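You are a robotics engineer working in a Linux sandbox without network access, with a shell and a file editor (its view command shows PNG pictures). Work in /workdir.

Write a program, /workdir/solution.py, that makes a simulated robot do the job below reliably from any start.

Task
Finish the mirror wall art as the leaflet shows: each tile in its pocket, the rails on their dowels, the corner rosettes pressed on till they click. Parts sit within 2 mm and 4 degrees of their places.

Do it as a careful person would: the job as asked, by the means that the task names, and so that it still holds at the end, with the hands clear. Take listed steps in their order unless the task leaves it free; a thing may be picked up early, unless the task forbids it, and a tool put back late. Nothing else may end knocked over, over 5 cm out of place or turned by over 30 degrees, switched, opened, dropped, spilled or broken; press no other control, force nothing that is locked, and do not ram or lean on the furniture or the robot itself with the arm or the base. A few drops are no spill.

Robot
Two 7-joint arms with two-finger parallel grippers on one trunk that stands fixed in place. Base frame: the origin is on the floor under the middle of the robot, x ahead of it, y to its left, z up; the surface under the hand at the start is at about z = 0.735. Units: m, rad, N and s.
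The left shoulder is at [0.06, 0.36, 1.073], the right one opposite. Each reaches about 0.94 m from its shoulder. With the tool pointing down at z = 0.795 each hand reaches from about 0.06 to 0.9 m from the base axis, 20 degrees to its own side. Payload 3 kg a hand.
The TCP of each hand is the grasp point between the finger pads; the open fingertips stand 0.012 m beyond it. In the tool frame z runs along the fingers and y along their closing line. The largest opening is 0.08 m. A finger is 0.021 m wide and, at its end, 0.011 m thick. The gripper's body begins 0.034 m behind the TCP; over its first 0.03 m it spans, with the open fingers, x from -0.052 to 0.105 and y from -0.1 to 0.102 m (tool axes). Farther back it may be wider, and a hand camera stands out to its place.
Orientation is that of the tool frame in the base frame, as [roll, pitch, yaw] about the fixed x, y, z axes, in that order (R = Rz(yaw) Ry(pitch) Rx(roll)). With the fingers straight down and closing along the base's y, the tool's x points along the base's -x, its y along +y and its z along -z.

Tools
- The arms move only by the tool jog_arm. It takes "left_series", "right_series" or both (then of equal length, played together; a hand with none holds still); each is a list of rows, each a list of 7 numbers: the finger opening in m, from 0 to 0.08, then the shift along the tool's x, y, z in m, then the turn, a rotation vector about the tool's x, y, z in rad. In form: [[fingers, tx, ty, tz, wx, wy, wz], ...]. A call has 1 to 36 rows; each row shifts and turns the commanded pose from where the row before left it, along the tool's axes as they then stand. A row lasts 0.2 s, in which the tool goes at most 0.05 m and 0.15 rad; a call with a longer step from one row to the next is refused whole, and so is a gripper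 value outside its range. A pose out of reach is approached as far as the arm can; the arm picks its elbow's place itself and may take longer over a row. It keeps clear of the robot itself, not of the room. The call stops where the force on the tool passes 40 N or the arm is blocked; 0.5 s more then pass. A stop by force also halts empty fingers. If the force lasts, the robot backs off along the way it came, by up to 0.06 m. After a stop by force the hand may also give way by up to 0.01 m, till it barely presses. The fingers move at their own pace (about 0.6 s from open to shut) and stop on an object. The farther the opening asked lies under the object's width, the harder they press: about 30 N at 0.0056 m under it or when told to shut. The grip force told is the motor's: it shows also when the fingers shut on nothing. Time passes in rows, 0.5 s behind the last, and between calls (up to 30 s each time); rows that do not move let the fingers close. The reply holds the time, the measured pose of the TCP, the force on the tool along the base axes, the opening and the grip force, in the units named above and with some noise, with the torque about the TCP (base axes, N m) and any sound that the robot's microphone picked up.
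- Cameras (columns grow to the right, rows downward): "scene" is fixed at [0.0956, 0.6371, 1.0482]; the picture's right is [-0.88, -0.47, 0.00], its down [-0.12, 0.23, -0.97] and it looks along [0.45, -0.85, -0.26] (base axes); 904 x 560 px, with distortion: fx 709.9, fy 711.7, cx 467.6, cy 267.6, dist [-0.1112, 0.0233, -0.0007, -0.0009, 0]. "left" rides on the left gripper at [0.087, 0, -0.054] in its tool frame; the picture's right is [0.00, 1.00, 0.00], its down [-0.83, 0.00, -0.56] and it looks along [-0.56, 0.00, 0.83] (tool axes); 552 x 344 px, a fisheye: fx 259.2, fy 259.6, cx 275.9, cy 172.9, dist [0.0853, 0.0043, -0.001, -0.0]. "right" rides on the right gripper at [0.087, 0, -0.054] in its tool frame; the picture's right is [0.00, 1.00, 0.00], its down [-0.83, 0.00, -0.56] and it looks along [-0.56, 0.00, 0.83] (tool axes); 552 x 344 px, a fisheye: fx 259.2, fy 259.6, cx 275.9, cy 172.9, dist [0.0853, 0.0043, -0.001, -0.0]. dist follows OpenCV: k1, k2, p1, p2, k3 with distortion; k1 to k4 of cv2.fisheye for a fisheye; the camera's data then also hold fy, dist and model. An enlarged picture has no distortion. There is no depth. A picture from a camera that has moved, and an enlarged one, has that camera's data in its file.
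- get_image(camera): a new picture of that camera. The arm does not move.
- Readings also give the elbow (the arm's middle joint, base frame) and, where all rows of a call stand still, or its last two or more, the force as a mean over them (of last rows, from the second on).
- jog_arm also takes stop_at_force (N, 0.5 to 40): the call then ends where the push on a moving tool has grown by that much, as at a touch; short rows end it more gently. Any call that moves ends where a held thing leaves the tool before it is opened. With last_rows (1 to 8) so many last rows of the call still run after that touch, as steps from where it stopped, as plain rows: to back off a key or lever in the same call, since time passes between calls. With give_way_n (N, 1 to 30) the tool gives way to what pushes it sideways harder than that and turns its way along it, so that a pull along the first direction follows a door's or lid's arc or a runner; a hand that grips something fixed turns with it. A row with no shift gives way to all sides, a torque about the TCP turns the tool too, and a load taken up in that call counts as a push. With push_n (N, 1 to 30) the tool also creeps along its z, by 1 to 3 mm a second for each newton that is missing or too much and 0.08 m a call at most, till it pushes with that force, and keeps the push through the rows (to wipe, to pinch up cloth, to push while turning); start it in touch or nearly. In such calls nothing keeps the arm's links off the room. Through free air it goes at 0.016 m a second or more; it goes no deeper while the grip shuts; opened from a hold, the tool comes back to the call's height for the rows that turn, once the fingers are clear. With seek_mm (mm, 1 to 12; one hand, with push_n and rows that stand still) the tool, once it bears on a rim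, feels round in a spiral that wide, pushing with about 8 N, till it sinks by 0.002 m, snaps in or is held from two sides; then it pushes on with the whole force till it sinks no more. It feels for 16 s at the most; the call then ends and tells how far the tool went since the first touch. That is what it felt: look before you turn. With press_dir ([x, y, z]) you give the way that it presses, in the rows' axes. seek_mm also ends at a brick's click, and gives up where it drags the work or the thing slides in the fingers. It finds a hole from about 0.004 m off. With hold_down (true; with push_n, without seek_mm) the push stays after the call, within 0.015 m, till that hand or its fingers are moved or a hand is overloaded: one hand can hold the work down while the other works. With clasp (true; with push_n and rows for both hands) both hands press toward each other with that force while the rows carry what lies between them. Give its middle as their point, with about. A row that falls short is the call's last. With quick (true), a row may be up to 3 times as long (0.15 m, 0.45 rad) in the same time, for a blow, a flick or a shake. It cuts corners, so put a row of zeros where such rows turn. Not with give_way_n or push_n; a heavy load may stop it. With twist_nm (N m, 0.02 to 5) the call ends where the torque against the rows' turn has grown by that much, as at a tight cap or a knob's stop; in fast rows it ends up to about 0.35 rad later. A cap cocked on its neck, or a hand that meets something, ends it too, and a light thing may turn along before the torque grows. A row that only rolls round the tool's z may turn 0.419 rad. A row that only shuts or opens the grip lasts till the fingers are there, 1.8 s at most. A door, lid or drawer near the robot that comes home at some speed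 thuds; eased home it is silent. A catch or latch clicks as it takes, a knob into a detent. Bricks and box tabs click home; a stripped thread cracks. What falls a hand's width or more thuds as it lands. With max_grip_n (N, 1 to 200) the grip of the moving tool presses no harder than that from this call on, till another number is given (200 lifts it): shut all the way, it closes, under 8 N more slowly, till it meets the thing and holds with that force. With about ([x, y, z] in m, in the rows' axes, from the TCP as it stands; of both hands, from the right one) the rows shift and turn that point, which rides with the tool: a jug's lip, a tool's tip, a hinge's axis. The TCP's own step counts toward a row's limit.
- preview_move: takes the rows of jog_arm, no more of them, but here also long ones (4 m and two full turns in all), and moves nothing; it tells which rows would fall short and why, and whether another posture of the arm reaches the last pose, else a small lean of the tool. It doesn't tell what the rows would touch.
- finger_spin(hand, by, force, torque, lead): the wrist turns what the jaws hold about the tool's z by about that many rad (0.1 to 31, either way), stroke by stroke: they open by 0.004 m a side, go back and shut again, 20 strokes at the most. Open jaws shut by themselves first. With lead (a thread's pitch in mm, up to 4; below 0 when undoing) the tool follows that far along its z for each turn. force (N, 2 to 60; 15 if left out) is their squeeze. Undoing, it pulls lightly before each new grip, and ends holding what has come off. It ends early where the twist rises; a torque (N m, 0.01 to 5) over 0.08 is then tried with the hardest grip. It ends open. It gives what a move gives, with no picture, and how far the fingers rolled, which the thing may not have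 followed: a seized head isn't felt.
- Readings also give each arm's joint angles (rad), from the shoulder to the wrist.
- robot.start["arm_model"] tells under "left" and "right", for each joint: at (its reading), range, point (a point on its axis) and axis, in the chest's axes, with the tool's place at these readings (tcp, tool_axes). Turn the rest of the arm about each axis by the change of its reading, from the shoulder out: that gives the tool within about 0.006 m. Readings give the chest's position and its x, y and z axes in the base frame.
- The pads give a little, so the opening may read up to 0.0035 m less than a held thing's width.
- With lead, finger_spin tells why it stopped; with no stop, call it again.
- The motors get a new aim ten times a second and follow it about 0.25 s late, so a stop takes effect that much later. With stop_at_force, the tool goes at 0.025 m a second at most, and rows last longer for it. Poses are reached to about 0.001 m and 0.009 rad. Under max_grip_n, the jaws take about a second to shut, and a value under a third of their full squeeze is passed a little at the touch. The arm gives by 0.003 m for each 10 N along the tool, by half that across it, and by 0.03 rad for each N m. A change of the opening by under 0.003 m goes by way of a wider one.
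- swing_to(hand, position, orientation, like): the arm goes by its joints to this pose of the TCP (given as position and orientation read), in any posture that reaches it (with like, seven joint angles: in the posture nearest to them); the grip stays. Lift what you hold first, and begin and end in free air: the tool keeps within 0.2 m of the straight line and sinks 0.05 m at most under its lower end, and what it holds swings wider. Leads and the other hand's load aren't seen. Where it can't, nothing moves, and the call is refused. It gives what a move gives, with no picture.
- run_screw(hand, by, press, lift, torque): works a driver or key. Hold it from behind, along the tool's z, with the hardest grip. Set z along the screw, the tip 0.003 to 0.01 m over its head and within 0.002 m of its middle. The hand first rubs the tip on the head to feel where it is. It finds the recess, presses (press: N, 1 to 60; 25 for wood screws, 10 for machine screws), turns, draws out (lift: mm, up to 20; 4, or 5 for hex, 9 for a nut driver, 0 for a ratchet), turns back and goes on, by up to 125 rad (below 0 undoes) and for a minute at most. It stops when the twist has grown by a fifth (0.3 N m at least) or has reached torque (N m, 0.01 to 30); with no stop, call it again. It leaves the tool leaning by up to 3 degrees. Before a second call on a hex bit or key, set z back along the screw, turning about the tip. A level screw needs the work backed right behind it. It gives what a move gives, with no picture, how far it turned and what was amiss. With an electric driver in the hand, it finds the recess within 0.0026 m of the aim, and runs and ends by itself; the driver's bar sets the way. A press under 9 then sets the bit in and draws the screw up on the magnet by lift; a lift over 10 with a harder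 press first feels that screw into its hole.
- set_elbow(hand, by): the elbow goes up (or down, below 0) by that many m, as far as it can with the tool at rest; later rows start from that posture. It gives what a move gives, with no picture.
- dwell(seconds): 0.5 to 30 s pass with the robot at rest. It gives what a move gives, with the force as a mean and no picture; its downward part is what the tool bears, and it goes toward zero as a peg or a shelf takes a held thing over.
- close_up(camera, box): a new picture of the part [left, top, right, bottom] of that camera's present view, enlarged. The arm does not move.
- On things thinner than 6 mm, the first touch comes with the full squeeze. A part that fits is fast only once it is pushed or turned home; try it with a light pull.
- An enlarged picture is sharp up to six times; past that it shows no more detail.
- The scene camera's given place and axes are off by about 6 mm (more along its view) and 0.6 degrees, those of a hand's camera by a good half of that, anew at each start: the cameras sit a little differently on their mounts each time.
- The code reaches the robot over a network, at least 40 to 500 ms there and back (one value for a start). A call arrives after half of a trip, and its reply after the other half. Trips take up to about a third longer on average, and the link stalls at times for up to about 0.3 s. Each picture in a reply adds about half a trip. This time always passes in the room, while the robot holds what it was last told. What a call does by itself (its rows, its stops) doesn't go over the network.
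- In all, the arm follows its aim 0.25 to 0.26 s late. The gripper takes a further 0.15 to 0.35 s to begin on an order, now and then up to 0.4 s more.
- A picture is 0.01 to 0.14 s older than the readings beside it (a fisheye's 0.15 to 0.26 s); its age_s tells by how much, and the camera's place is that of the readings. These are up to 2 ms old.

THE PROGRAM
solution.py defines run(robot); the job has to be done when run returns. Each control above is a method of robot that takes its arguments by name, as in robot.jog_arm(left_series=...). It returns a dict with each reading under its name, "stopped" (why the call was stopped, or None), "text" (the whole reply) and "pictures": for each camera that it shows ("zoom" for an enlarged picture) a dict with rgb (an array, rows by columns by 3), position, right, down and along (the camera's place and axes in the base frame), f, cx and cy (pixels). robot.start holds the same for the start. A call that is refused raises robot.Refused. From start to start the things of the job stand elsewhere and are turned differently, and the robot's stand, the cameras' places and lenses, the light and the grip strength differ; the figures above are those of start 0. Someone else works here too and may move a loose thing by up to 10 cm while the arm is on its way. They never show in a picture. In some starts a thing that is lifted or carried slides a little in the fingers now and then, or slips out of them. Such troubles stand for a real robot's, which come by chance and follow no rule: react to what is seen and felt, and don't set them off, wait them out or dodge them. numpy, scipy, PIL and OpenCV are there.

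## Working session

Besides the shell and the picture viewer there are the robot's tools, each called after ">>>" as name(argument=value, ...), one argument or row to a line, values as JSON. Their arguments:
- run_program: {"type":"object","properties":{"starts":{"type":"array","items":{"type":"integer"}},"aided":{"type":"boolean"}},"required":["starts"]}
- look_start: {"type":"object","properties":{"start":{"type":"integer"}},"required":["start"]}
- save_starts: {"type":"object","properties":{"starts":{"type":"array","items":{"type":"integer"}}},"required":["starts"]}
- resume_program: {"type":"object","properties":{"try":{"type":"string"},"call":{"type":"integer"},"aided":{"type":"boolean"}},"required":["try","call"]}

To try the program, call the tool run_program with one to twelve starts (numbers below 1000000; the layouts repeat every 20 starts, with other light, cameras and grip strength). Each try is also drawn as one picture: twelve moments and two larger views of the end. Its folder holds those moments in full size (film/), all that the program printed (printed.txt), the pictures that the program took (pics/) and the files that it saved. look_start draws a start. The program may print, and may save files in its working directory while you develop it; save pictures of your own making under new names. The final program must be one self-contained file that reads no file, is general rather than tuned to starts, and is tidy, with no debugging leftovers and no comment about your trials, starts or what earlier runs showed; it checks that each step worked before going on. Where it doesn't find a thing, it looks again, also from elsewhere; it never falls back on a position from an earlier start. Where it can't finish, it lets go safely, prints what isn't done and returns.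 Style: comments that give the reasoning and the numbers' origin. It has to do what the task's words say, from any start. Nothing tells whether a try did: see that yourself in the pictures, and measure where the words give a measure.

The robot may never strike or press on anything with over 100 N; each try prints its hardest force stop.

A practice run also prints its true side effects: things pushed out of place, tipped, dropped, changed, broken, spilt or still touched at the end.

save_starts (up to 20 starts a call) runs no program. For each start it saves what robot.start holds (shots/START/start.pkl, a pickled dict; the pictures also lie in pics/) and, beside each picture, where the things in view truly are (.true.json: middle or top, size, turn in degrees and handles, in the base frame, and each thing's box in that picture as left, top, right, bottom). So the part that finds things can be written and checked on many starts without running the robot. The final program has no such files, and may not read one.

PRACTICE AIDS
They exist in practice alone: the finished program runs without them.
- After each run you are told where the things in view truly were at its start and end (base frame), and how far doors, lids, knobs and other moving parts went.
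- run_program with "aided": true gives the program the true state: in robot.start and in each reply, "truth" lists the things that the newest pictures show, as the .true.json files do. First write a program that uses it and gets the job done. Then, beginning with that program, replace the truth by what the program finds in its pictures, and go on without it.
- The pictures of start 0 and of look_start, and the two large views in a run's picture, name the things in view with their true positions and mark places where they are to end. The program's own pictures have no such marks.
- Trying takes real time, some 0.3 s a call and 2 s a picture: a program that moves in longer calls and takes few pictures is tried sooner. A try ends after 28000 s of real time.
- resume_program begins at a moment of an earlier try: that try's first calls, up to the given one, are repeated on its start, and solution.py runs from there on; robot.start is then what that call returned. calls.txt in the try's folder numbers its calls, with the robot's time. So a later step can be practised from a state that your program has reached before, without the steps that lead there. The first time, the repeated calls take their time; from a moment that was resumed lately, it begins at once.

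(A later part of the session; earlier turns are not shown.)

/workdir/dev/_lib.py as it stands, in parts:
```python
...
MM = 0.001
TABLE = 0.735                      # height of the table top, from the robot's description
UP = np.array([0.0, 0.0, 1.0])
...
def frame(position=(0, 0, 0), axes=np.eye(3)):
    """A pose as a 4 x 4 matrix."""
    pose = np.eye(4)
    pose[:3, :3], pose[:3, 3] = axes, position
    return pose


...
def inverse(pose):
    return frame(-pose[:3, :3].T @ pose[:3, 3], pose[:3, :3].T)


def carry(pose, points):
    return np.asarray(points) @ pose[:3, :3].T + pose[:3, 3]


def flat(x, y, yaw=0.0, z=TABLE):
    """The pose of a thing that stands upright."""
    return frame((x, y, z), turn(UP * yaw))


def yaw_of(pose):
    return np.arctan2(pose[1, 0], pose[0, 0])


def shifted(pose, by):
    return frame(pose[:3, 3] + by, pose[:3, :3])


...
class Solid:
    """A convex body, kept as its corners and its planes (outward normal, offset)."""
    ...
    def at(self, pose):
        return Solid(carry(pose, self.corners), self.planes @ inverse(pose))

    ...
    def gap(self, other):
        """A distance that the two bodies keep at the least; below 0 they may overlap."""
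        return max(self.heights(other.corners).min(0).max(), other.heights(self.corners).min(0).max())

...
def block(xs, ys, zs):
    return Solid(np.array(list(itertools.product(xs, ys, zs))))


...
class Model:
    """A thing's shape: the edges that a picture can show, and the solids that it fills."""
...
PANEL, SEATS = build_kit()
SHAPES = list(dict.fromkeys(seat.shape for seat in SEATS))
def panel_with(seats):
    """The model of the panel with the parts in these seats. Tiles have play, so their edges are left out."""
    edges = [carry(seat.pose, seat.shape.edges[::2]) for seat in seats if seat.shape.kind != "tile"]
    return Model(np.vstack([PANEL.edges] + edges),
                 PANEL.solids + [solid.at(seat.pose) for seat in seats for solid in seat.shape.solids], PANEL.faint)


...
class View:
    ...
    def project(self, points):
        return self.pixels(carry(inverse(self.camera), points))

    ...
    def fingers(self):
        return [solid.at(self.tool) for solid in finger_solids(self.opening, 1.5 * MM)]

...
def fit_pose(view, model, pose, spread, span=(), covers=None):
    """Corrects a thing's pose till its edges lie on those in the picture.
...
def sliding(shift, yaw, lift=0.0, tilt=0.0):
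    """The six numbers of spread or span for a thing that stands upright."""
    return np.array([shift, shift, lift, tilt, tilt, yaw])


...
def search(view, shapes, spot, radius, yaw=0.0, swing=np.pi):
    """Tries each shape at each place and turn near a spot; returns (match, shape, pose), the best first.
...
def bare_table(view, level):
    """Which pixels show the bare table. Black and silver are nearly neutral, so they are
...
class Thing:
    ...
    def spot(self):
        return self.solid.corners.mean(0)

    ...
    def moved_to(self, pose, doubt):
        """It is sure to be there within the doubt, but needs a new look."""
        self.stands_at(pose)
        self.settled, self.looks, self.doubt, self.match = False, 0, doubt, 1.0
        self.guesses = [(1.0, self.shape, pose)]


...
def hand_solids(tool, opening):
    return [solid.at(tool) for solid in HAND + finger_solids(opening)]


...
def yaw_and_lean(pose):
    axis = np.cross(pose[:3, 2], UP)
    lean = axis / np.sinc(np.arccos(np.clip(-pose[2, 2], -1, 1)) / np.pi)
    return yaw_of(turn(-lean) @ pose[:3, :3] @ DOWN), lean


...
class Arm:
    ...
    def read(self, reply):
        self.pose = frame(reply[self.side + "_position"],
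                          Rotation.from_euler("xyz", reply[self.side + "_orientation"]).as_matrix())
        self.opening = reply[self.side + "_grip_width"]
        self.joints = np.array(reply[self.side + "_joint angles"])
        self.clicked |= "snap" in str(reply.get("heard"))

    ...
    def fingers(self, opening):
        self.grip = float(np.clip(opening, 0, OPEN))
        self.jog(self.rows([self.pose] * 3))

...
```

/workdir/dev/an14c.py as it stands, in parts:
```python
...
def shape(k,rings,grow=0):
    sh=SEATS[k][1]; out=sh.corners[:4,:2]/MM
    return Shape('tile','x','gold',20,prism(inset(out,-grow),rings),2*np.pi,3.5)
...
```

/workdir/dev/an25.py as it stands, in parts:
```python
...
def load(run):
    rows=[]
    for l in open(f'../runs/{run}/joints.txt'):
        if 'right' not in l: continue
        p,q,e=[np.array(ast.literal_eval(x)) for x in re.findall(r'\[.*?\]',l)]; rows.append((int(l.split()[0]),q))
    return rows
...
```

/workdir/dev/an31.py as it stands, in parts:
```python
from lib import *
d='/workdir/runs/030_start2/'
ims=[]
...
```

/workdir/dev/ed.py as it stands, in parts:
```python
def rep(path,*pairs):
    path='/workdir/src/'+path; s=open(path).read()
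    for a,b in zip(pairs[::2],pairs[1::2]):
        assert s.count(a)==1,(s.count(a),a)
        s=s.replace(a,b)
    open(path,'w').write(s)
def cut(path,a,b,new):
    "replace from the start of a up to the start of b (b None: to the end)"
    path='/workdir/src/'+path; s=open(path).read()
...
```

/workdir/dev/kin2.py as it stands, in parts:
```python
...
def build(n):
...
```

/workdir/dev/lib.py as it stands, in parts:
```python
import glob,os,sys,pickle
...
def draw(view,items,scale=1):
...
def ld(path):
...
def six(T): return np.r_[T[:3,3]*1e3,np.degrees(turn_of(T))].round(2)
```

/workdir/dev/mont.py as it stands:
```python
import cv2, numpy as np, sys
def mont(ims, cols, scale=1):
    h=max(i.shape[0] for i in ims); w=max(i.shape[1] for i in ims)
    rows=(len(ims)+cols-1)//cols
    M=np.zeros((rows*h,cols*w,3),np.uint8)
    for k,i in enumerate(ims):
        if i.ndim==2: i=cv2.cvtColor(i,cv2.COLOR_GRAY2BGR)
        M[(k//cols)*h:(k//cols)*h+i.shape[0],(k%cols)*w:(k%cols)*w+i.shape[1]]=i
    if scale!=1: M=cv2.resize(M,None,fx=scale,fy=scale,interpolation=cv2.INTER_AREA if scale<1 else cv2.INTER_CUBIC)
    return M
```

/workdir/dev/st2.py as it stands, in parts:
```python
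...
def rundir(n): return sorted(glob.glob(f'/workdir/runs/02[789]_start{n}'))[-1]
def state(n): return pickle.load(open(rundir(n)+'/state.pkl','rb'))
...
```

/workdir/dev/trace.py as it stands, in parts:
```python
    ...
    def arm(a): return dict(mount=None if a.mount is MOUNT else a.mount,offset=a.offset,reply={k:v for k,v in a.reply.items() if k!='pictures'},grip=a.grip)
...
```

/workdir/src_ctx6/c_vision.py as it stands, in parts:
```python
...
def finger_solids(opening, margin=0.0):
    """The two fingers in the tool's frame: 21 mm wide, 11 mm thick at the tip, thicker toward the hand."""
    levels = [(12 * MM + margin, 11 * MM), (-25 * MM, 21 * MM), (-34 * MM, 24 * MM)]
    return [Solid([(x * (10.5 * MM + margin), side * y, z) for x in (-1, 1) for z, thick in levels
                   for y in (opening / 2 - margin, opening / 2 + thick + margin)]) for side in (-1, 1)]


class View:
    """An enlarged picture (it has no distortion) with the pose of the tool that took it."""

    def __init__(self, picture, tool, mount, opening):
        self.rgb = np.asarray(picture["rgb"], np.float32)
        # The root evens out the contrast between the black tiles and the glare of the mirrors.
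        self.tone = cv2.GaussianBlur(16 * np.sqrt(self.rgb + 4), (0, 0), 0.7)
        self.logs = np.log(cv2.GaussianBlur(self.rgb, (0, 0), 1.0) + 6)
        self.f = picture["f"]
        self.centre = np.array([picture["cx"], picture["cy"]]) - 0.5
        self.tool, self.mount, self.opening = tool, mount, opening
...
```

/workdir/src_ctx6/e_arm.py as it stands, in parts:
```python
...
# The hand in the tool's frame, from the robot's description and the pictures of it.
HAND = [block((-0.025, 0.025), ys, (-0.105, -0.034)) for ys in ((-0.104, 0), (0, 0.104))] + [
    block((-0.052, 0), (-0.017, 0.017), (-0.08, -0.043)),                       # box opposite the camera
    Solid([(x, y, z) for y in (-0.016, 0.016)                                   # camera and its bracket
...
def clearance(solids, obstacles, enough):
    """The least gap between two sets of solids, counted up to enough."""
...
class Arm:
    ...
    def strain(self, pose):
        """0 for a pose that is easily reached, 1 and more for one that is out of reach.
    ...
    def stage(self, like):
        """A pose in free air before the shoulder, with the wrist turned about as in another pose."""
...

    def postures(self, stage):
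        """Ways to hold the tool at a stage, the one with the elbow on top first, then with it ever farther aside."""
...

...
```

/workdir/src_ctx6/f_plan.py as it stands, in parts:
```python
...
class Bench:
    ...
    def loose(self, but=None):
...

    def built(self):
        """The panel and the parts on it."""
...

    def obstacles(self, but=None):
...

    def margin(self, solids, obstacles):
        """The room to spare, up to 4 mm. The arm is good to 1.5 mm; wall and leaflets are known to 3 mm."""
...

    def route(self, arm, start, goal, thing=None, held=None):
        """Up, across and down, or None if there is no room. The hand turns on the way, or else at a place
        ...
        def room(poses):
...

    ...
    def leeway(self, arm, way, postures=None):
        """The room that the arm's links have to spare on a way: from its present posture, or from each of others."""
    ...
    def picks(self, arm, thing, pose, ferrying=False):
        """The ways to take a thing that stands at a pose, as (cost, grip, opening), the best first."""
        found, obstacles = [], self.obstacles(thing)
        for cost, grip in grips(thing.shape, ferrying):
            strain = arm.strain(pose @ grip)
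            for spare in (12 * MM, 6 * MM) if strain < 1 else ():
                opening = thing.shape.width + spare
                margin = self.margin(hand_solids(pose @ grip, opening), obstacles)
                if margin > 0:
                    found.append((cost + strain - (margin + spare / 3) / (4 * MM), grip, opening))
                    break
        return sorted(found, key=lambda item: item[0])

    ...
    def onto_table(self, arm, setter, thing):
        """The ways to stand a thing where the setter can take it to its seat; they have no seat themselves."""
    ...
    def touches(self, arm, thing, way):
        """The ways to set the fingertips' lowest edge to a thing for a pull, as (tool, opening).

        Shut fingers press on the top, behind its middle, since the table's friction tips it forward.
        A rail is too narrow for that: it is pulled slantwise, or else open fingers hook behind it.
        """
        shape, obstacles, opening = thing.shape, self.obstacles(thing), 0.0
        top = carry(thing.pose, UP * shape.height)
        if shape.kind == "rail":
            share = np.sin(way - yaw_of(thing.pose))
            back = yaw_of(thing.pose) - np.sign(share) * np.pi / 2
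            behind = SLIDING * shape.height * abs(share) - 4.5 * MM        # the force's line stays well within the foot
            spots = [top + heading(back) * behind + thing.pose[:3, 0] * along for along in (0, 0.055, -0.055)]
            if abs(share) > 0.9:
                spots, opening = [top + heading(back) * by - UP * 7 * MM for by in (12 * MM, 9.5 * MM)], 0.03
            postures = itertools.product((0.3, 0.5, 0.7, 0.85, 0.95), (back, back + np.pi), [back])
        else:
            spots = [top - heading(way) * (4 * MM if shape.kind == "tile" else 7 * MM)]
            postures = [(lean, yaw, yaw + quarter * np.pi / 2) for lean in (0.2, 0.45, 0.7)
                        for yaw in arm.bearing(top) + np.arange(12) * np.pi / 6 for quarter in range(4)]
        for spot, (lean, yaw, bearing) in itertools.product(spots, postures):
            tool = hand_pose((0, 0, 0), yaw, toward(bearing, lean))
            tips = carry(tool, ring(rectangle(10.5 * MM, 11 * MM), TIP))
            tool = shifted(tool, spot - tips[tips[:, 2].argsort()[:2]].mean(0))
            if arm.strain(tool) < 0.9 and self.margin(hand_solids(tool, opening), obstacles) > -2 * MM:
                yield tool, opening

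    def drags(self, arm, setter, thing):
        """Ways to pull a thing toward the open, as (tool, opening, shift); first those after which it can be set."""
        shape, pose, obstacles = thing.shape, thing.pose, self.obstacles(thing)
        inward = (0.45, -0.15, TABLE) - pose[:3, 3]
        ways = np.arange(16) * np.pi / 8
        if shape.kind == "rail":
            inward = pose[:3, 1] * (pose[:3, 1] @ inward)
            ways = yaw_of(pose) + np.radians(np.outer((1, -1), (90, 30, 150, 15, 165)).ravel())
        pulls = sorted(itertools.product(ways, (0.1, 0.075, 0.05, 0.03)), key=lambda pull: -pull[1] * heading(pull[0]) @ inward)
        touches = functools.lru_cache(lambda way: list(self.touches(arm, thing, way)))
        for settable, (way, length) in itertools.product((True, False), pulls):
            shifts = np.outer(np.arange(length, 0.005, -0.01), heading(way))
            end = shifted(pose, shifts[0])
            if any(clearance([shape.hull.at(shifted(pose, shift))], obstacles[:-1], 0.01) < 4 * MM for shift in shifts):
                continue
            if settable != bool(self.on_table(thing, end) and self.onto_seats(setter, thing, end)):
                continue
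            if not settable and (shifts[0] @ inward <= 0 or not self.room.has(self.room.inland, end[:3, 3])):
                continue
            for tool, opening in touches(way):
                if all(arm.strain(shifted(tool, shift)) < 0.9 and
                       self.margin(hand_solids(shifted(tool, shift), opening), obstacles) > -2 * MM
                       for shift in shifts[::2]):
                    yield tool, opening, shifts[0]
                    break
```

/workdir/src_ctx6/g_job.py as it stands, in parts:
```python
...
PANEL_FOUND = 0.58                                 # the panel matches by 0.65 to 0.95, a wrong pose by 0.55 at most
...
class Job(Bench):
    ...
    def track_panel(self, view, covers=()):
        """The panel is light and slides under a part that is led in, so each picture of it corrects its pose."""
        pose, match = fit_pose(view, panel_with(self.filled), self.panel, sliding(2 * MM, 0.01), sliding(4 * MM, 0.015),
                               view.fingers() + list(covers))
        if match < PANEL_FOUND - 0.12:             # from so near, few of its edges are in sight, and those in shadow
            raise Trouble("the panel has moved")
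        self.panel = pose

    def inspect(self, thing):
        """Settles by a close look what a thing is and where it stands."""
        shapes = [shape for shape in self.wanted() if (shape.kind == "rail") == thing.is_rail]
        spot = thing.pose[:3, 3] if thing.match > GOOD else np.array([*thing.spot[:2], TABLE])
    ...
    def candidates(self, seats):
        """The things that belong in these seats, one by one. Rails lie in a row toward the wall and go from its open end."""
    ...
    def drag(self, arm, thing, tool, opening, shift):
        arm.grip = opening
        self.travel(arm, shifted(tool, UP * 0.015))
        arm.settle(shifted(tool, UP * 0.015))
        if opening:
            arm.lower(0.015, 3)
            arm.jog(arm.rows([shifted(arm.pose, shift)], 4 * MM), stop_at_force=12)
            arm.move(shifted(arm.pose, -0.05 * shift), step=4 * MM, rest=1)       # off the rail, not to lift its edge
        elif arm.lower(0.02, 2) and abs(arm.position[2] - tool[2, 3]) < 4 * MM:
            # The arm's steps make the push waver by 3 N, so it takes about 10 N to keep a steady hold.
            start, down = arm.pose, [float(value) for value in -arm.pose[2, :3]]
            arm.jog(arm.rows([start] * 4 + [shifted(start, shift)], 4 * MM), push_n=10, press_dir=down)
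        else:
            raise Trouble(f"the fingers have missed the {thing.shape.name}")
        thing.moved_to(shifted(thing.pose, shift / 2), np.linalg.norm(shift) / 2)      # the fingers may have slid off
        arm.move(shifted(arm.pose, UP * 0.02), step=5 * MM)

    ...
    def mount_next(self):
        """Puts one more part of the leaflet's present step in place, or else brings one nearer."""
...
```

View /workdir/dev/o.png

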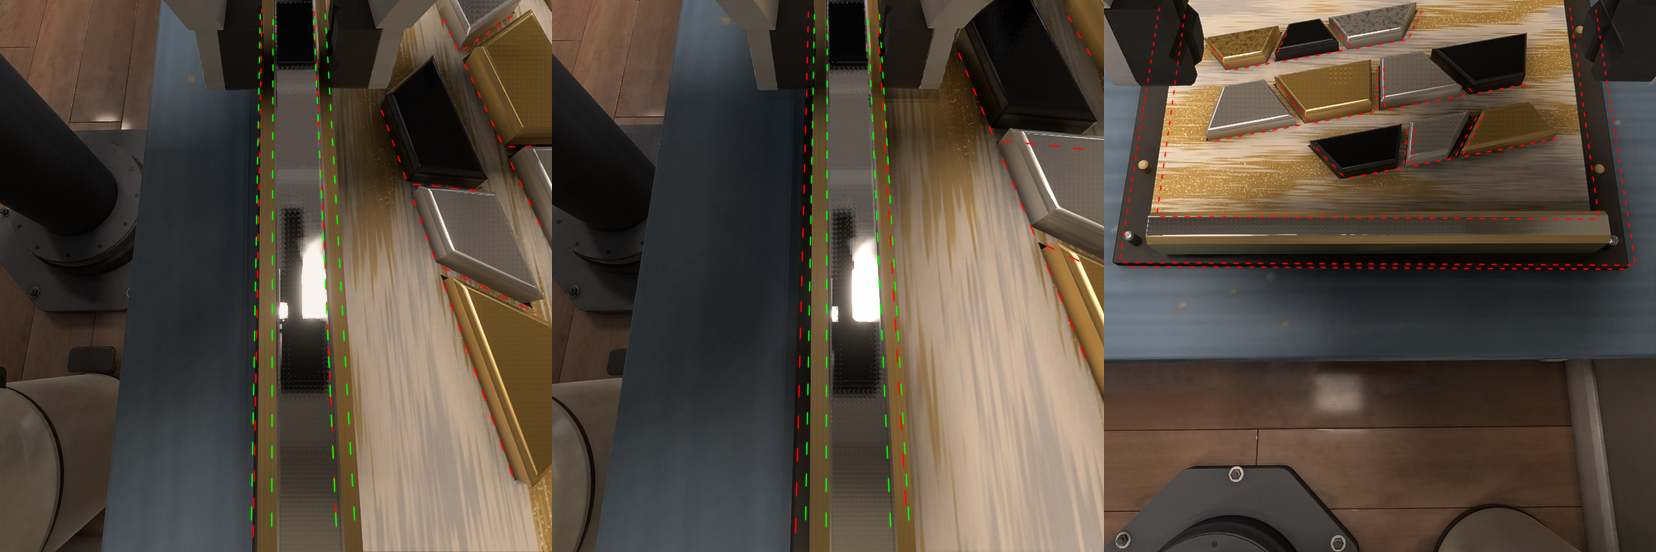

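```bash
cd /workdir/dev; cat > an32.py <<'E'
from lib import *
import re
def pw(seats,tiles):
    edges = [carry(seat.pose, seat.shape.edges[::2]) for seat in seats if tiles or seat.shape.kind != "tile"]
    return Model(np.vstack([PANEL.edges] + edges),PANEL.solids + [solid.at(seat.pose) for seat in seats for solid in seat.shape.solids], PANEL.faint)
for d in sys.argv[1:]:
    d='/workdir/runs/'+d+'/'; L=open(d+'log.txt').read().split('\n'); P0=pickle.load(open(d+'survey1.pkl','rb'))['panel']; seat=None
    for l in L:
        m=re.search(r'insert seat(\d+)',l)
        if m: seat=SEATS[int(m[1])]
        m=re.search(r'fit v(\d+) panel',l)
        if not m or seat is None: continue
        v,z=ld(d+f'v{m[1]}.pkl'); F=[SEATS[i] for i in z['filled']]
        cov=v.fingers()+[seat.shape.hull.at(v.tool@z['held'] if z['held'] is not None else P0@seat.pose)]
        o=[]
        for tiles in (0,1):
            M=pw(F,tiles)
            for sp,span in ((sliding(.5*MM,.003),()),(sliding(2*MM,.01),sliding(4*MM,.015))):
                p,mm=fit_pose(v,M,P0,sp,span,cov); e=six(inverse(P0)@p); o.append(f'{mm:.2f} {e[0]:4.1f} {e[1]:4.1f} {e[5]:4.1f}')
        print(m[1].rjust(3),'H' if z['held'] is not None else 'c',SEATS.index(seat),' | '.join(o))
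E
python3 an32.py 030_start0 | tail -38;  python3 an32.py 030_start2 | head -26 | tail -16
```

```text
 32 H 3 0.73  0.1  0.1  0.0 | 0.73  0.1  0.1  0.0 | 0.73  0.1  0.1  0.0 | 0.73  0.1  0.1  0.0
 33 c 3 0.83  0.3  0.5  0.0 | 0.83  0.3  0.5 -0.0 | 0.78  0.3  0.5  0.0 | 0.78  0.3  0.5  0.0
 36 H 2 0.67  0.1 -0.2  0.2 | 0.67  0.1 -0.2  0.2 | 0.61  0.2 -0.3  0.3 | 0.61  0.2 -0.3  0.3
 37 c 2 0.85 -0.2 -0.1  0.0 | 0.85 -0.2 -0.1  0.0 | 0.77 -0.1 -0.1  0.0 | 0.77 -0.1 -0.1  0.0
 40 H 4 0.75  0.2 -0.6  0.1 | 0.75  0.2 -0.6  0.1 | 0.61  0.1 -0.6  0.1 | 0.61  0.1 -0.7  0.0
 41 c 4 0.71 -0.0 -0.6  0.0 | 0.71 -0.0 -0.6  0.0 | 0.61  0.0 -0.6  0.1 | 0.61  0.0 -0.6  0.1
 45 H 6 0.66 -0.3  0.1  0.3 | 0.72 -1.4 -0.1  0.3 | 0.56 -0.7 -0.1  0.1 | 0.58 -1.3 -0.2  0.3
 46 c 6 0.82 -0.5 -0.2  0.1 | 0.82 -0.6 -0.2  0.1 | 0.66 -0.6 -0.3  0.0 | 0.66 -0.6 -0.3  0.0
 47 c 6 0.82 -0.6 -0.3 -0.0 | 0.82 -0.6 -0.3 -0.1 | 0.64 -0.7 -0.3 -0.1 | 0.64 -0.7 -0.3 -0.1
 49 H 5 0.78 -0.5 -0.4  0.1 | 0.78 -0.5 -0.5  0.1 | 0.60 -0.5 -0.4  0.0 | 0.60 -0.5 -0.4  0.1
 51 H 5 0.66 -0.7 -0.7 -0.0 | 0.67 -1.7 -0.5  0.1 | 0.52 -0.7 -0.4 -0.2 | 0.55 -0.6 -0.7  0.1
 52 c 5 0.85 -0.4 -0.5  0.0 | 0.85 -0.4 -0.5  0.0 | 0.63 -0.4 -0.5  0.0 | 0.64 -0.4 -0.5  0.0
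 56 H 9 0.79 -0.1  0.6  0.0 | 0.79 -0.1  0.6  0.0 | 0.64 -0.2  0.5  0.0 | 0.64 -0.2  0.6  0.0
 57 c 9 0.84 -0.2  0.1 -0.0 | 0.84 -0.2  0.1 -0.0 | 0.69 -0.2  0.1 -0.0 | 0.69 -0.2  0.1 -0.0
 59 H 7 0.71  0.4 -0.5  0.0 | 0.75  2.1 -0.4 -0.0 | 0.53  0.1 -0.4  0.0 | 0.57  0.7 -0.5  0.1
 60 c 7 0.79  0.2 -0.3 -0.1 | 0.79  0.2 -0.3 -0.1 | 0.61  0.1 -0.3 -0.1 | 0.61  0.1 -0.3 -0.1
 63 H 8 0.72 -0.2 -0.0 -0.1 | 0.70  2.8  0.0 -0.1 | 0.58  0.1 -0.1 -0.0 | 0.58  0.1 -0.1 -0.0
 64 c 8 0.78  0.0  0.1 -0.0 | 0.78  0.0  0.1 -0.0 | 0.61  0.0  0.1 -0.1 | 0.60  0.0  0.1 -0.1
 67 H 10 0.77 -0.9  0.5  0.1 | 0.77 -1.0  0.5  0.1 | 0.66 -1.2  0.4  0.0 | 0.65 -1.3  0.5 -0.0
 68 c 10 0.76 -0.7 -0.2  0.0 | 0.76 -0.7 -0.2  0.0 | 0.66 -0.6 -0.2  0.1 | 0.66 -0.7 -0.2  0.1
 71 H 11 0.74  0.1 -0.7  0.0 | 0.74  0.1 -0.7  0.0 | 0.60  0.4 -0.7  0.1 | 0.60  0.4 -0.8  0.1
 72 c 11 0.78  0.6 -0.2 -0.0 | 0.78  0.6 -0.2 -0.1 | 0.62  0.6 -0.2 -0.1 | 0.62  0.6 -0.3 -0.1
 75 H 13 0.71 -0.1 -0.7  0.0 | 0.71 -0.2 -0.8 -0.0 | 0.61  0.1 -0.8 -0.1 | 0.61 -0.1 -0.9 -0.0
 77 c 13 0.68 -0.2 -1.0 -0.1 | 0.69 -0.2 -1.1 -0.1 | 0.63 -0.1 -1.0 -0.1 | 0.64 -0.1 -1.0 -0.1
 81 H 12 0.56  0.2  0.9 -0.0 | 0.60 -3.2  1.3 -0.2 | 0.50  0.2  1.4 -0.2 | 0.52  0.2  2.1 -0.6
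 83 H 12 0.56  0.2  0.6  0.0 | 0.56  0.2  0.7  0.0 | 0.49  0.3  0.6  0.1 | 0.49  0.3  0.6  0.0
 84 c 12 0.74 -0.3  0.5 -0.0 | 0.74 -0.3  0.5 -0.0 | 0.63 -0.3  0.3  0.1 | 0.63 -0.4  0.3  0.1
 93 c 17 0.73 -0.1  0.2  0.0 | 0.73 -0.1  0.2  0.0 | 0.68 -0.1  0.1  0.0 | 0.68 -0.1  0.1  0.0
 93 c 17 0.73 -0.1  0.2  0.0 | 0.73 -0.1  0.2  0.0 | 0.68 -0.1  0.1  0.0 | 0.68 -0.1  0.1  0.0
 93 c 17 0.73 -0.1  0.2  0.0 | 0.73 -0.1  0.2  0.0 | 0.68 -0.1  0.1  0.0 | 0.68 -0.1  0.1  0.0
 96 H 17 0.57 -0.3 -0.4  0.0 | 0.58 -0.6 -0.6 -0.1 | 0.57 -0.4 -0.5 -0.1 | 0.58 -0.7 -0.8 -0.2
 97 c 17 0.68 -1.1 -0.3 -0.1 | 0.68 -1.2 -0.6 -0.2 | 0.66 -1.0 -0.2 -0.1 | 0.66 -1.1 -0.6 -0.2
100 H 14 0.74  0.1 -0.3  0.0 | 0.74  0.1 -0.3 -0.0 | 0.66  0.1 -0.3  0.0 | 0.66  0.1 -0.3 -0.0
101 c 14 0.69  0.1 -0.3 -0.0 | 0.69  0.2 -0.4 -0.1 | 0.64  0.1 -0.3 -0.0 | 0.64  0.2 -0.4 -0.1
104 H 16 0.55 -0.9  1.1  0.1 | 0.61 -0.9  1.7 -0.1 | 0.59 -0.8  1.3  0.1 | 0.60 -0.9  1.7 -0.1
105 c 16 0.67 -0.7  1.3  0.0 | 0.68 -0.8  1.6 -0.0 | 0.67 -0.7  1.3  0.0 | 0.67 -0.7  1.5 -0.0
108 H 15 0.67  0.8  1.3  0.1 | 0.72  0.9  2.0 -0.1 | 0.57  0.8  0.7  0.1 | 0.68  0.8  2.2 -0.1
109 c 15 0.66  0.8  1.1  0.2 | 0.70  0.8  1.4  0.1 | 0.59  0.8  0.8  0.2 | 0.60  0.8  1.6  0.1
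 34 H 4 0.85  0.3  0.2  0.0 | 0.85  0.3  0.3  0.0 | 0.74  0.4  0.3  0.1 | 0.74  0.4  0.3  0.1
 35 c 4 0.83  0.2  0.9  0.0 | 0.83  0.2  0.9  0.0 | 0.65  0.3  0.9  0.1 | 0.64  0.3  0.9  0.1
 37 H 5 0.77  0.1  0.7 -0.0 | 0.77  0.1  0.7 -0.0 | 0.63  0.3  0.7 -0.0 | 0.63  0.4  0.7 -0.1
 38 c 5 0.85  0.3  0.5  0.0 | 0.85  0.3  0.6  0.0 | 0.70  0.3  0.6  0.0 | 0.70  0.3  0.6  0.0
 58 c 5 0.87 -0.5  0.2  0.0 | 0.87 -0.5  0.2  0.0 | 0.78 -0.4  0.2  0.1 | 0.78 -0.4  0.2  0.1
 58 c 5 0.87 -0.5  0.2  0.0 | 0.87 -0.5  0.2  0.0 | 0.78 -0.4  0.2  0.1 | 0.78 -0.4  0.2  0.1
 58 c 5 0.87 -0.5  0.2  0.0 | 0.87 -0.5  0.2  0.0 | 0.78 -0.4  0.2  0.1 | 0.78 -0.4  0.2  0.1
 61 H 6 0.83  0.5 -0.5  0.1 | 0.83  0.6 -0.5  0.1 | 0.56  0.6 -0.5  0.0 | 0.62  1.2 -0.5  0.3
 62 c 6 0.88  0.5 -0.8  0.0 | 0.88  0.5 -0.8  0.0 | 0.62  0.6 -0.7 -0.1 | 0.66  0.7 -0.8  0.1
 65 H 8 0.73  0.0 -1.5 -0.1 | 0.79 -0.1 -1.6  0.1 | 0.42 -0.1 -0.8 -0.5 | 0.63  0.1 -1.7  0.1
 66 c 8 0.78 -0.0 -0.6  0.1 | 0.78 -0.0 -0.6  0.1 | 0.65  0.2 -0.5  0.1 | 0.65  0.2 -0.5  0.1
 70 H 9 0.78 -0.3 -0.5  0.0 | 0.78 -0.3 -0.5  0.1 | 0.73 -0.4 -0.6  0.1 | 0.73 -0.4 -0.6  0.1
 71 c 9 0.81 -0.2 -0.9  0.1 | 0.81 -0.3 -0.9  0.1 | 0.66 -0.3 -0.8  0.1 | 0.67 -0.3 -0.9  0.2
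 73 H 7 0.80  0.3 -0.7  0.1 | 0.76  1.1 -0.7  0.1 | 0.66  0.4 -0.6  0.1 | 0.66  0.7 -0.7  0.3
 74 c 7 0.73 -0.1  0.0  0.1 | 0.73 -0.1  0.0  0.1 | 0.59  0.2  0.2  0.1 | 0.59  0.2  0.2  0.1
 77 H 11 0.68  0.3 -0.0  0.1 | 0.73 -1.0 -0.3  0.2 | 0.58 -0.2  0.1 -0.0 | 0.59 -0.8  0.0 -0.1
```

```bash
cd /workdir; sed -n '/^626s c303 take/,/^667s/p;/^700s c338 take/,/^749s/p;/^798s c388 take/,/^841s/p' runs/030_start0/log.txt | grep -v "state\|inspect" | cut -c1-120; sed -n '/drag right/,/TROUBLE/p' runs/030_start2/log.txt | head -20 | cut -c1-150
```

```text
626s c303 take right <short rail 0.83 [0.489, -0.528]> [0.0, 0.0, 25.0, -0.0] 0.03
632s c305     fit v74 short rail 0.88 [-0.0, 0.1, 0.0, -0.0, -0.0, -0.0]
638s c308     lower 22.0 6 -> False 21.2 [0.5, -0.6, 0.1]
640s c310   held [-0.2, 0.0, 25.0] lean 0.007 0.017 29.7
640s c310 insert seat13 [487.5, -351.2, 744.0, 176.4]
644s c312     fit v75 short rail 0.628 [0.3, -0.1, -0.0, -0.0, 0.0, -0.3]
644s c312     fit v75 short rail 0.743 [0.3, -0.1, 0.6, 0.0, 3.0, -0.0]
644s c312     fit v75 panel 0.708 [-0.7, -0.5, -0.0, -0.0, -0.0, 0.0]
649s c315     lower 11.4 4 -> True 5.5 [0.5, 0.4, 0.4]
651s c316     lower 5.9 7 -> True 1.8 [0.1, 0.8, 0.0]
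651s c317     fit v76 short rail 0.592 [0.6, 0.1, 0.0, -0.0, -0.0, -0.1]
651s c317   push True [-0.2, 0.4, 3.6, -0.0, -0.0, 0.4]
660s c321     fit v77 panel 0.691 [-0.0, -0.3, 0.0, 0.0, -0.0, -0.1]
660s c321     fit v77 short rail 0.859 [-0.5, 0.5, 0.0, 0.0, 0.0, 0.0]
660s c321   check ['seat13'] True
700s c338 take right <short rail 0.84 [0.416, -0.498]> [0.0, 0.0, 25.0, -0.0] 0.03
706s c340     fit v80 short rail 0.822 [0.0, -0.5, 0.0, 0.0, -0.0, 0.0]
711s c342     lower 22.0 6 -> False 22.0 [0.8, 0.7, 0.5]
714s c344   held [-0.1, 0.0, 25.2] lean 0.003 0.017 30.5
714s c344 insert seat12 [505.5, -80.6, 744.0, 176.3]
718s c346     fit v81 short rail 0.736 [0.2, -0.1, 0.0, 0.0, 0.0, -0.3]
718s c346     fit v81 panel 0.563 [-0.6, 3.2, -0.0, 0.0, 0.0, -0.5]
726s c351     lower 11.7 4 -> True 4.0 [0.1, -0.2, 0.1]
727s c352     lower 7.7 7 -> True 0.6 [0.2, -0.1, 0.3]
727s c353     fit v82 short rail 0.492 [-0.0, -1.6, 0.0, -0.0, 0.0, 0.1]
727s c353   push False [-0.4, -0.7, 6.6, 0.1, -0.2, 0.3]
730s c355     fit v83 short rail 0.611 [-0.1, 0.0, -0.0, -0.0, 0.0, -0.0]
730s c355     fit v83 short rail 0.763 [0.1, 0.0, -1.0, -0.0, 0.4, 0.0]
730s c355     fit v83 panel 0.566 [1.0, -1.4, -0.0, 0.0, 0.0, 0.6]
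734s c357     lower 11.3 4 -> False 9.6 [0.8, -0.5, -0.3]
735s c358     lower 1.7 7 -> False 0.6 [-1.9, 0.7, 3.2]
735s c358   push True [0.4, -0.1, 0.6, -0.3, 0.4, 0.1]
744s c362     fit v84 panel 0.738 [-0.4, -0.1, -0.0, -0.0, 0.0, -0.0]
744s c362     fit v84 short rail 0.832 [0.3, -0.1, 0.0, -0.0, 0.0, 0.1]
744s c362   check ['seat12'] True
798s c388 take right <rosette 0.78 [0.666, -0.276]> [0.0, 0.0, 36.0, 180.0] 0.048
803s c390     fit v95 rosette 0.695 [-0.5, 0.1, -0.0, 0.0, -0.0, -0.0]
811s c395     lower 22.0 6 -> False 20.8 [-0.3, -0.2, -0.2]
815s c398   held [-0.2, 0.0, 36.0] lean 0.003 0.034 30.8
815s c398 insert seat17 [391.4, -345.9, 744.0, -3.5]
818s c400     fit v96 rosette 0.65 [-0.6, -0.1, -0.0, 0.0, -0.0, 0.0]
818s c400     fit v96 rosette 0.728 [0.8, 0.0, -0.8, 0.0, -0.4, 0.0]
818s c400     fit v96 panel 0.579 [-0.5, -0.7, -0.0, 0.0, 0.0, -0.2]
828s c405     lower 15.5 4 -> False 14.9 [1.0, 0.1, -0.8]
830s c406    heard snap
830s c406     lower 4.2 12 -> True 1.6 [-0.8, 0.3, -0.1]
830s c406   push True [-0.0, -0.5, -1.0, -0.1, 0.1, 0.0]
836s c410     fit v97 panel 0.68 [-0.6, -0.1, 0.0, -0.0, 0.0, -0.1]
836s c410     fit v97 rosette 0.747 [-0.0, -0.1, -0.0, 0.0, 0.0, 0.0]
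836s c410   check ['seat17'] True
296s c142 drag right <silver tile 57 x 20 0.76 [0.745, 0.126]> [748.6, 127.3, 764.4, 35.3] 0.0 [-0.092, -0.038, 0.0]
310s c147     lower 20.0 2 -> True 14.7 [-0.3, -0.7, -0.1]
318s c149 state 6
326s c151  inspect v39 <silver tile 45 x 24 0.89 [0.736, 0.061]> True [736.2, 61.4, 734.9, -151.9] [[0.79, 'silver tile 57 x 20']]
332s c153  inspect v40 <silver tile 57 x 20 0.53 [0.604, 0.441]> False [608.0, 444.5, 735.0, 177.9] [[0.49, 'black tile 55 x 24']]
335s c155  inspect v41 <None 0.53 [0.604, 0.441]> True [608.0, 444.5, 735.0, 177.9] []
339s c157  inspect v42 <silver tile 57 x 20 0.47 [0.462, 0.389]> False [449.9, 391.7, 735.0, 178.4] [[0.4, 'black tile 40 x 20']]
342s c159  inspect v43 <None 0.47 [0.462, 0.389]> True [449.9, 391.7, 735.0, 178.4] []
346s c161  inspect v44 <silver tile 57 x 20 0.45 [0.604, 0.388]> False [605.7, 389.0, 735.0, 173.8] [[0.32, 'black tile 40 x 20']]
349s c163  inspect v45 <None 0.45 [0.604, 0.388]> True [605.7, 389.0, 735.0, 173.8] []
354s c165  inspect v46 <rosette 0.78 [0.722, -0.2]> True [721.8, -199.8, 734.9, 0.0] [[0.32, 'gold tile 58 x 24']]
358s c167  inspect v47 <rosette 0.76 [0.611, -0.057]> True [611.1, -57.0, 734.8, -0.0] [[0.29, 'gold tile 58 x 24']]
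362s c169  inspect v48 <gold tile 58 x 24 0.80 [0.452, -0.043]> True [452.2, -42.6, 734.7, -27.2] [[0.55, 'silver tile 45 x 24']]
368s c171  inspect v49 <rosette 0.79 [0.722, -0.351]> True [722.2, -350.5, 734.9, 0.0] [[0.3, 'gold tile 58 x 24']]
373s c173  inspect v50 <rosette 0.80 [0.64, 0.024]> False [640.0, 24.3, 735.0, -0.0] [[0.45, 'gold tile 47 x 20']]
377s c175 TROUBLE the rosette has been moved
```

```bash
cd /workdir/dev; grep -n " c14[0-9] \|^14[0-9] " ../runs/030_start2/joints.txt | cut -c1-140; cat > an33.py <<'E'
from lib import *
import glob
d='/workdir/runs/030_start2/'
print(sorted(int(f.split('state')[-1][:-4]) for f in glob.glob(d+'state*.pkl')))
s=pickle.load(open(d+'state149.pkl','rb')); r=s['right']['reply']
P=frame(r['right_position'],Rotation.from_euler('xyz',r['right_orientation']).as_matrix()); print(P.round(3),yaw_and_lean(P))
ros=SHAPES[-1].hull.at(flat(.639,.024))
for t in np.linspace(0,1,6):
    T=shifted(P,np.array([.092,.038,0])*t-UP*.02); print(t,[round(x.gap(ros)*1e3,1) for x in hand_solids(T,0)])
E
python3 an33.py; cat > an34.py <<'E'
from lib import *
d='/workdir/runs/030_start2/'
ims=[]
for n in (38,39,50):
    v,z=ld(d+f'v{n}.pkl'); im=draw(v,[(SHAPES[-1],flat(.639,.024))]); ims.append(cv2.resize(im,(450,int(450*im.shape[0]/im.shape[1]))))
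h=max(i.shape[0] for i in ims)
cv2.imwrite('o.png',np.hstack([np.pad(i,((0,h-i.shape[0]),(0,0),(0,0))) for i in ims]))
E
python3 an34.py; grep -n "v3[0-9] <" ../runs/030_start2/log.txt | cut -c1-100
```

```text
98:140 294 right [478.5, -253.4, 1012.8, -86.5] [-0.082, -0.284, 0.326, 2.525, 0.12, 0.894, -1.477] [0.0494, -0.3329, 1.3994]
99:141 296 right [476.2, -253.7, 1013.0, -8.1] [0.583, -0.291, -0.33, 2.531, -0.119, 0.895, -2.658] [0.0612, -0.3914, 1.3971]
100:143 302 right [749.3, 128.2, 781.2, 35.7] [0.661, 1.201, -0.04, 1.201, 0.18, 0.037, -3.278] [0.3167, -0.1605, 1.1106]
101:144 303 right [749.0, 126.4, 779.7, 35.3] [0.649, 1.201, -0.026, 1.206, 0.178, 0.033, -3.285] [0.3216, -0.1638, 1.1091]
102:145 304 right [748.7, 128.5, 779.6, 34.8] [0.665, 1.203, -0.045, 1.196, 0.182, 0.051, -3.266] [0.3179, -0.1619, 1.1104]
103:146 305 right [748.8, 126.7, 779.6, 35.3] [0.649, 1.201, -0.026, 1.206, 0.176, 0.033, -3.285] [0.3215, -0.1659, 1.1095]
104:147 310 right [749.1, 126.1, 764.9, 35.3] [0.644, 1.239, -0.021, 1.173, 0.166, 0.028, -3.278] [0.3211, -0.1664, 1.0965]
105:148 316 right [657.8, 88.5, 764.7, 36.1] [0.663, 0.988, 0.005, 1.714, 0.134, -0.265, -3.246] [0.3034, -0.1704, 1.179]
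106:149 318 right [656.1, 88.4, 777.8, 35.5] [0.67, 0.949, -0.002, 1.742, 0.131, -0.251, -3.231] [0.2966, -0.1753, 1.1877]
[23, 40, 61, 80, 100, 122, 139, 149, 189, 209, 227, 251, 266, 302, 343, 381, 419, 459]
[[ 0.623  0.579  0.526  0.656]
 [ 0.444 -0.815  0.372  0.088]
 [ 0.644  0.001 -0.765  0.778]
 [ 0.     0.     0.     1.   ]] (np.float64(-2.523174017638975), array([ 0.40474486, -0.57112495,  0.        ]))
0.0 [np.float64(24.6), np.float64(-5.5), np.float64(7.6), np.float64(39.5), np.float64(48.7), np.float64(103.7), np.float64(29.8), np.float64(10.3)]
0.2 [np.float64(20.2), np.float64(5.4), np.float64(3.2), np.float64(50.4), np.float64(36.5), np.float64(91.2), np.float64(37.8), np.float64(25.2)]
0.4 [np.float64(20.3), np.float64(20.3), np.float64(-1.3), np.float64(65.3), np.float64(36.5), np.float64(78.7), np.float64(51.0), np.float64(42.6)]
0.6000000000000001 [np.float64(35.1), np.float64(35.1), np.float64(8.1), np.float64(80.1), np.float64(36.5), np.float64(66.2), np.float64(66.7), np.float64(61.8)]
0.8 [np.float64(49.9), np.float64(49.9), np.float64(22.9), np.float64(94.9), np.float64(36.5), np.float64(61.9), np.float64(84.0), np.float64(81.0)]
1.0 [np.float64(64.8), np.float64(64.8), np.float64(39.2), np.float64(109.8), np.float64(45.8), np.float64(61.9), np.float64(101.2), np.float64(100.3)]
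76:218s c102  inspect v30 <silver tile 57 x 20 0.76 [0.745, 0.126]> True [744.6, 125.6, 734.5, 120.1
77:223s c104  inspect v31 <black tile 40 x 20 0.70 [0.527, 0.157]> True [527.5, 157.4, 734.9, -17.0]
78:227s c106  inspect v32 <gold tile 47 x 20 0.86 [0.56, 0.037]> True [560.1, 37.2, 734.9, 77.7] [[0
112:326s c151  inspect v39 <silver tile 45 x 24 0.89 [0.736, 0.061]> True [736.2, 61.4, 734.9, -151.
```

```bash
cd /workdir/dev; cat > _e.py <<'E'
from ed import *
cut('c_vision.py','    levels = [(12 * MM + margin','\n\nclass View','''    levels = [(12 * MM + margin, 11 * MM), (-4 * MM, 11.5 * MM), (-25 * MM, 21 * MM), (-34 * MM, 24 * MM)]
    return [Solid([(x * (10.5 * MM + margin), side * y, z) for x in (-1, 1) for z, thick in part
                   for y in (opening / 2 - margin, opening / 2 + thick + margin)])
            for part in (levels[:2], levels[1:]) for side in (-1, 1)]
''')
rep('c_vision.py','21 mm wide, 11 mm thick at the tip, thicker toward the hand.','21 mm wide, 11 mm thick along the pads, thicker toward the hand.')
rep('e_arm.py','block((-0.025, 0.025), ys,','block((-0.028, 0.028), ys,','block((-0.052, 0), (-0.017, 0.017), (-0.08, -0.043)),','block((-0.052, 0), (-0.019, 0.019), (-0.08, -0.037)),')
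rep('f_plan.py','for spare in (12 * MM, 6 * MM) if strain','for spare in (12 * MM, 6 * MM, 4 * MM) if strain',
'''            if arm.strain(tool) < 0.9 and self.margin(hand_solids(tool, opening), obstacles) > -2 * MM:
                yield tool, opening
''','''            if self.can_pull(arm, thing, tool, opening):
                yield tool, opening

    def can_pull(self, arm, thing, tool, opening):
        """A pull is a last resort, so it may pass 2.5 mm from the wall; loose things are given 5 mm."""
        solids = hand_solids(tool, opening)
        return (arm.strain(tool) < 1 and self.margin(solids, self.obstacles(thing)) > -2 * MM and
                clearance(solids, self.loose(thing) + self.built(), 5 * MM) >= 5 * MM)
''','shape, obstacles, opening = thing.shape, self.obstacles(thing), 0.0','shape, opening = thing.shape, 0.0',
'''                if all(arm.strain(shifted(tool, shift)) < 0.9 and
                       self.margin(hand_solids(shifted(tool, shift), opening), obstacles) > -2 * MM
                       for shift in shifts[::2]):
''','''                if all(self.can_pull(arm, thing, shifted(tool, shift), opening) for shift in shifts):
''')
cut('g_job.py','        """The panel is light and slides','        if match < PANEL_FOUND - 0.12','''        """The panel is light and slides under a part that is led in, so each picture of it corrects its pose.

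        Shadows beside the tiles can mimic a shift of 3 mm, so a large one has to fit clearly better.
        """
        model, covers = panel_with(self.filled), view.fingers() + list(covers)
        pose, match = fit_pose(view, model, self.panel, sliding(0.5 * MM, 0.003), (), covers)
        slid, better = fit_pose(view, model, self.panel, sliding(2 * MM, 0.01), sliding(4 * MM, 0.015), covers)
        if better > match + 0.08:
            pose, match = slid, better
''')
rep('g_job.py','''        thing.moved_to(shifted(thing.pose, shift / 2), np.linalg.norm(shift) / 2)      # the fingers may have slid off
''','''        share = 0.5 if thing.is_rail and not opening else 0.9      # fingers soon slide off a rail's narrow top
        thing.moved_to(shifted(thing.pose, share * shift), (1 - share) * np.linalg.norm(shift))
''')
E
python3 _e.py; cat > an35.py <<'E'
from kin2 import *
n=int(sys.argv[1]); j=build(n)
try:
    for k in range(40): j.mount_next()
except Trouble as e: print(e)
print('\n'.join(j.bot.out))
empty=[s for s in SEATS if s not in j.filled]
for t in j.candidates([s for s in empty if s.step==empty[0].step]):
    print(t.shape.name,t.spot.round(3),np.degrees(yaw_of(t.pose)).round())
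    for a in (j.right,j.left):
        print(a.side,'picks',len(j.picks(a,t,t.pose)),len(j.picks(a,t,t.pose,True)),'table',len(list(itertools.islice(j.onto_table(a,j.right,t),5))),'touch',len(list(j.touches(a,t,np.pi))),'drags',len(list(itertools.islice(j.drags(a,j.right,t),30))))
        for tool,op,sh in itertools.islice(j.drags(a,j.right,t),4):
            print('   ',a.strain(tool).round(2),yaw_and_lean(tool)[0].round(2),np.linalg.norm(yaw_and_lean(tool)[1]).round(2),sh.round(3),'route',bool(j.route(a,a.stage(tool),tool)), j.route(a,a.stage(tool),tool) and j.leeway(a,[a.stage(tool),*j.route(a,a.stage(tool),tool)],a.postures(a.stage(tool))).max())
print([ (t.shape and t.shape.name,t.spot[:2].round(3)) for t in j.things if t.spot[0]>.5 and t.spot[1]>-.1])
print([l.corners[[0,4],:2].round(2).tolist() for l in j.room.leaflets])
E
export OMP_NUM_THREADS=1 OPENBLAS_NUM_THREADS=1; python3 an35.py 8 > a8.txt & python3 an35.py 14; wait; cat a8.txt; python3 st2.py 8 14 12
```

```text
no part for step 2 is within reach
  DRAG right black tile 61 x 30 [0.674 0.097] wall 687 press lean 0.45 shift [-69. -29.]
gold tile 60 x 30 [0.446 0.141 0.742] 83.0
right picks 0 0 table 0 touch 2 drags 0
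left picks 0 0 table 0 touch 0 drags 0
[('rosette', array([0.575, 0.01 ]))]
[[[0.89, -0.08], [0.89, 0.39]], [[0.65, -0.41], [0.62, 0.01]], [[0.56, 0.26], [0.56, 0.68]], [[0.88, -0.63], [0.89, -0.37]]]
no part for step 3 is within reach
  gold tile 47 x 20 [0.7  0.12] lean 0.25 open 12 -> seat4
  black tile 40 x 20 [ 0.66 -0.05] lean 0.00 open 6 -> seat5
silver tile 57 x 20 [0.86  0.022 0.742] -170.0
right picks 0 0 table 0 touch 0 drags 0
left picks 0 0 table 0 touch 2 drags 4
    0.74 -0.4 0.7 [-0.019 -0.046  0.   ] route True -0.044984179919226486
    0.79 -0.4 0.7 [-0.021 -0.021  0.   ] route True -0.04446667227647311
    0.86 -0.4 0.7 [-0.03  0.    0.  ] route True -0.04386109540345967
    0.74 -0.4 0.7 [-0.011 -0.028  0.   ] route True -0.044984179919226486
[('black tile 55 x 24', array([0.526, 0.177])), ('gold tile 58 x 24', array([0.531, 0.091])), ('silver tile 45 x 24', array([ 0.565, -0.076])), (None, array([0.511, 0.264])), (None, array([0.623, 0.26 ])), (None, array([0.509, 0.339])), ('rosette', array([ 0.731, -0.075])), (None, array([0.652, 0.338])), (None, array([0.661, 0.391])), (None, array([0.514, 0.391])), ('silver tile 57 x 20', array([0.86 , 0.022])), (None, array([0.669, 0.446])), (None, array([1.116, 0.014]))]
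[[[0.87, -0.54], [0.81, -0.12]], [[0.76, 0.16], [0.76, 0.58]]]
```

View /workdir/dev/o.png

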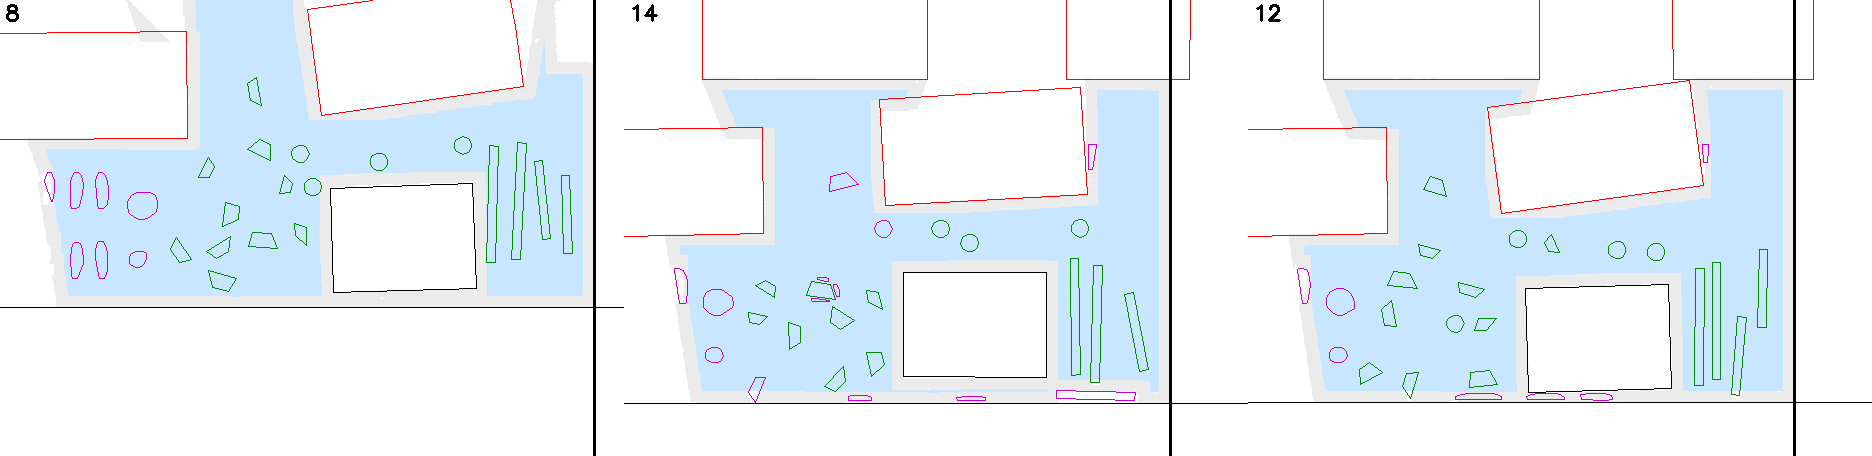

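```bash
cd /workdir/dev; cat > an36.py <<'E'
from st2 import *
ims=[]
for n,k in ((14,4),(14,5),(12,5)):
    v,z=ld(rundir(n)+f'/v{k}.pkl'); s=state(n)
    im=v.rgb[:,:,::-1].astype(np.uint8).copy(); b=bare_table(v,s['room']['level'])
    im=(255*(im/255.)**.7).astype(np.uint8)
    cs,_=cv2.findContours(b.astype(np.uint8),cv2.RETR_LIST,cv2.CHAIN_APPROX_NONE); cv2.drawContours(im,[c for c in cs if len(c)>20],-1,(0,0,255),1)
    f=s['room']['front']; cv2.polylines(im,[np.rint(v.project(np.array([[f,-.7,TABLE],[f,.5,TABLE]]))).astype(np.int32)],False,(0,255,0),1)
    ims.append(im[::-1,::-1])
cv2.imwrite('o.png',np.hstack(ims))
print([(n,round(state(n)['room']['front'],3),round(min(c[:,0].min() for g,c,st,l,m,name,p in state(n)['things'] if st and name),3),round(state(n)['panel'][0,3],3)) for n in range(20)])
E
python3 an36.py
```

```text
[(0, np.float64(0.311), np.float64(0.329), np.float64(0.496)), (1, np.float64(0.26), np.float64(0.279), np.float64(0.414)), (2, np.float64(0.362), np.float64(0.363), np.float64(0.52)), (3, np.float64(0.362), np.float64(0.387), np.float64(0.529)), (4, np.float64(0.212), np.float64(0.23), np.float64(0.355)), (5, np.float64(0.362), np.float64(0.36), np.float64(0.525)), (6, np.float64(0.21), np.float64(0.231), np.float64(0.34)), (7, np.float64(0.261), np.float64(0.281), np.float64(0.425)), (8, np.float64(0.41), np.float64(0.444), np.float64(0.555)), (9, np.float64(0.261), np.float64(0.293), np.float64(0.436)), (10, np.float64(0.41), np.float64(0.435), np.float64(0.563)), (11, np.float64(0.212), np.float64(0.215), np.float64(0.362)), (12, np.float64(0.212), np.float64(0.22), np.float64(0.346)), (13, np.float64(0.21), np.float64(0.241), np.float64(0.35)), (14, np.float64(0.21), np.float64(0.236), np.float64(0.374)), (15, np.float64(0.26), np.float64(0.296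), np.float64(0.41)), (16, np.float64(0.309), np.float64(0.314), np.float64(0.466)), (17, np.float64(0.261), np.float64(0.28), np.float64(0.4)), (18, np.float64(0.212), np.float64(0.242), np.float64(0.348)), (19, np.float64(0.36), np.float64(0.385), np.float64(0.493))]
```

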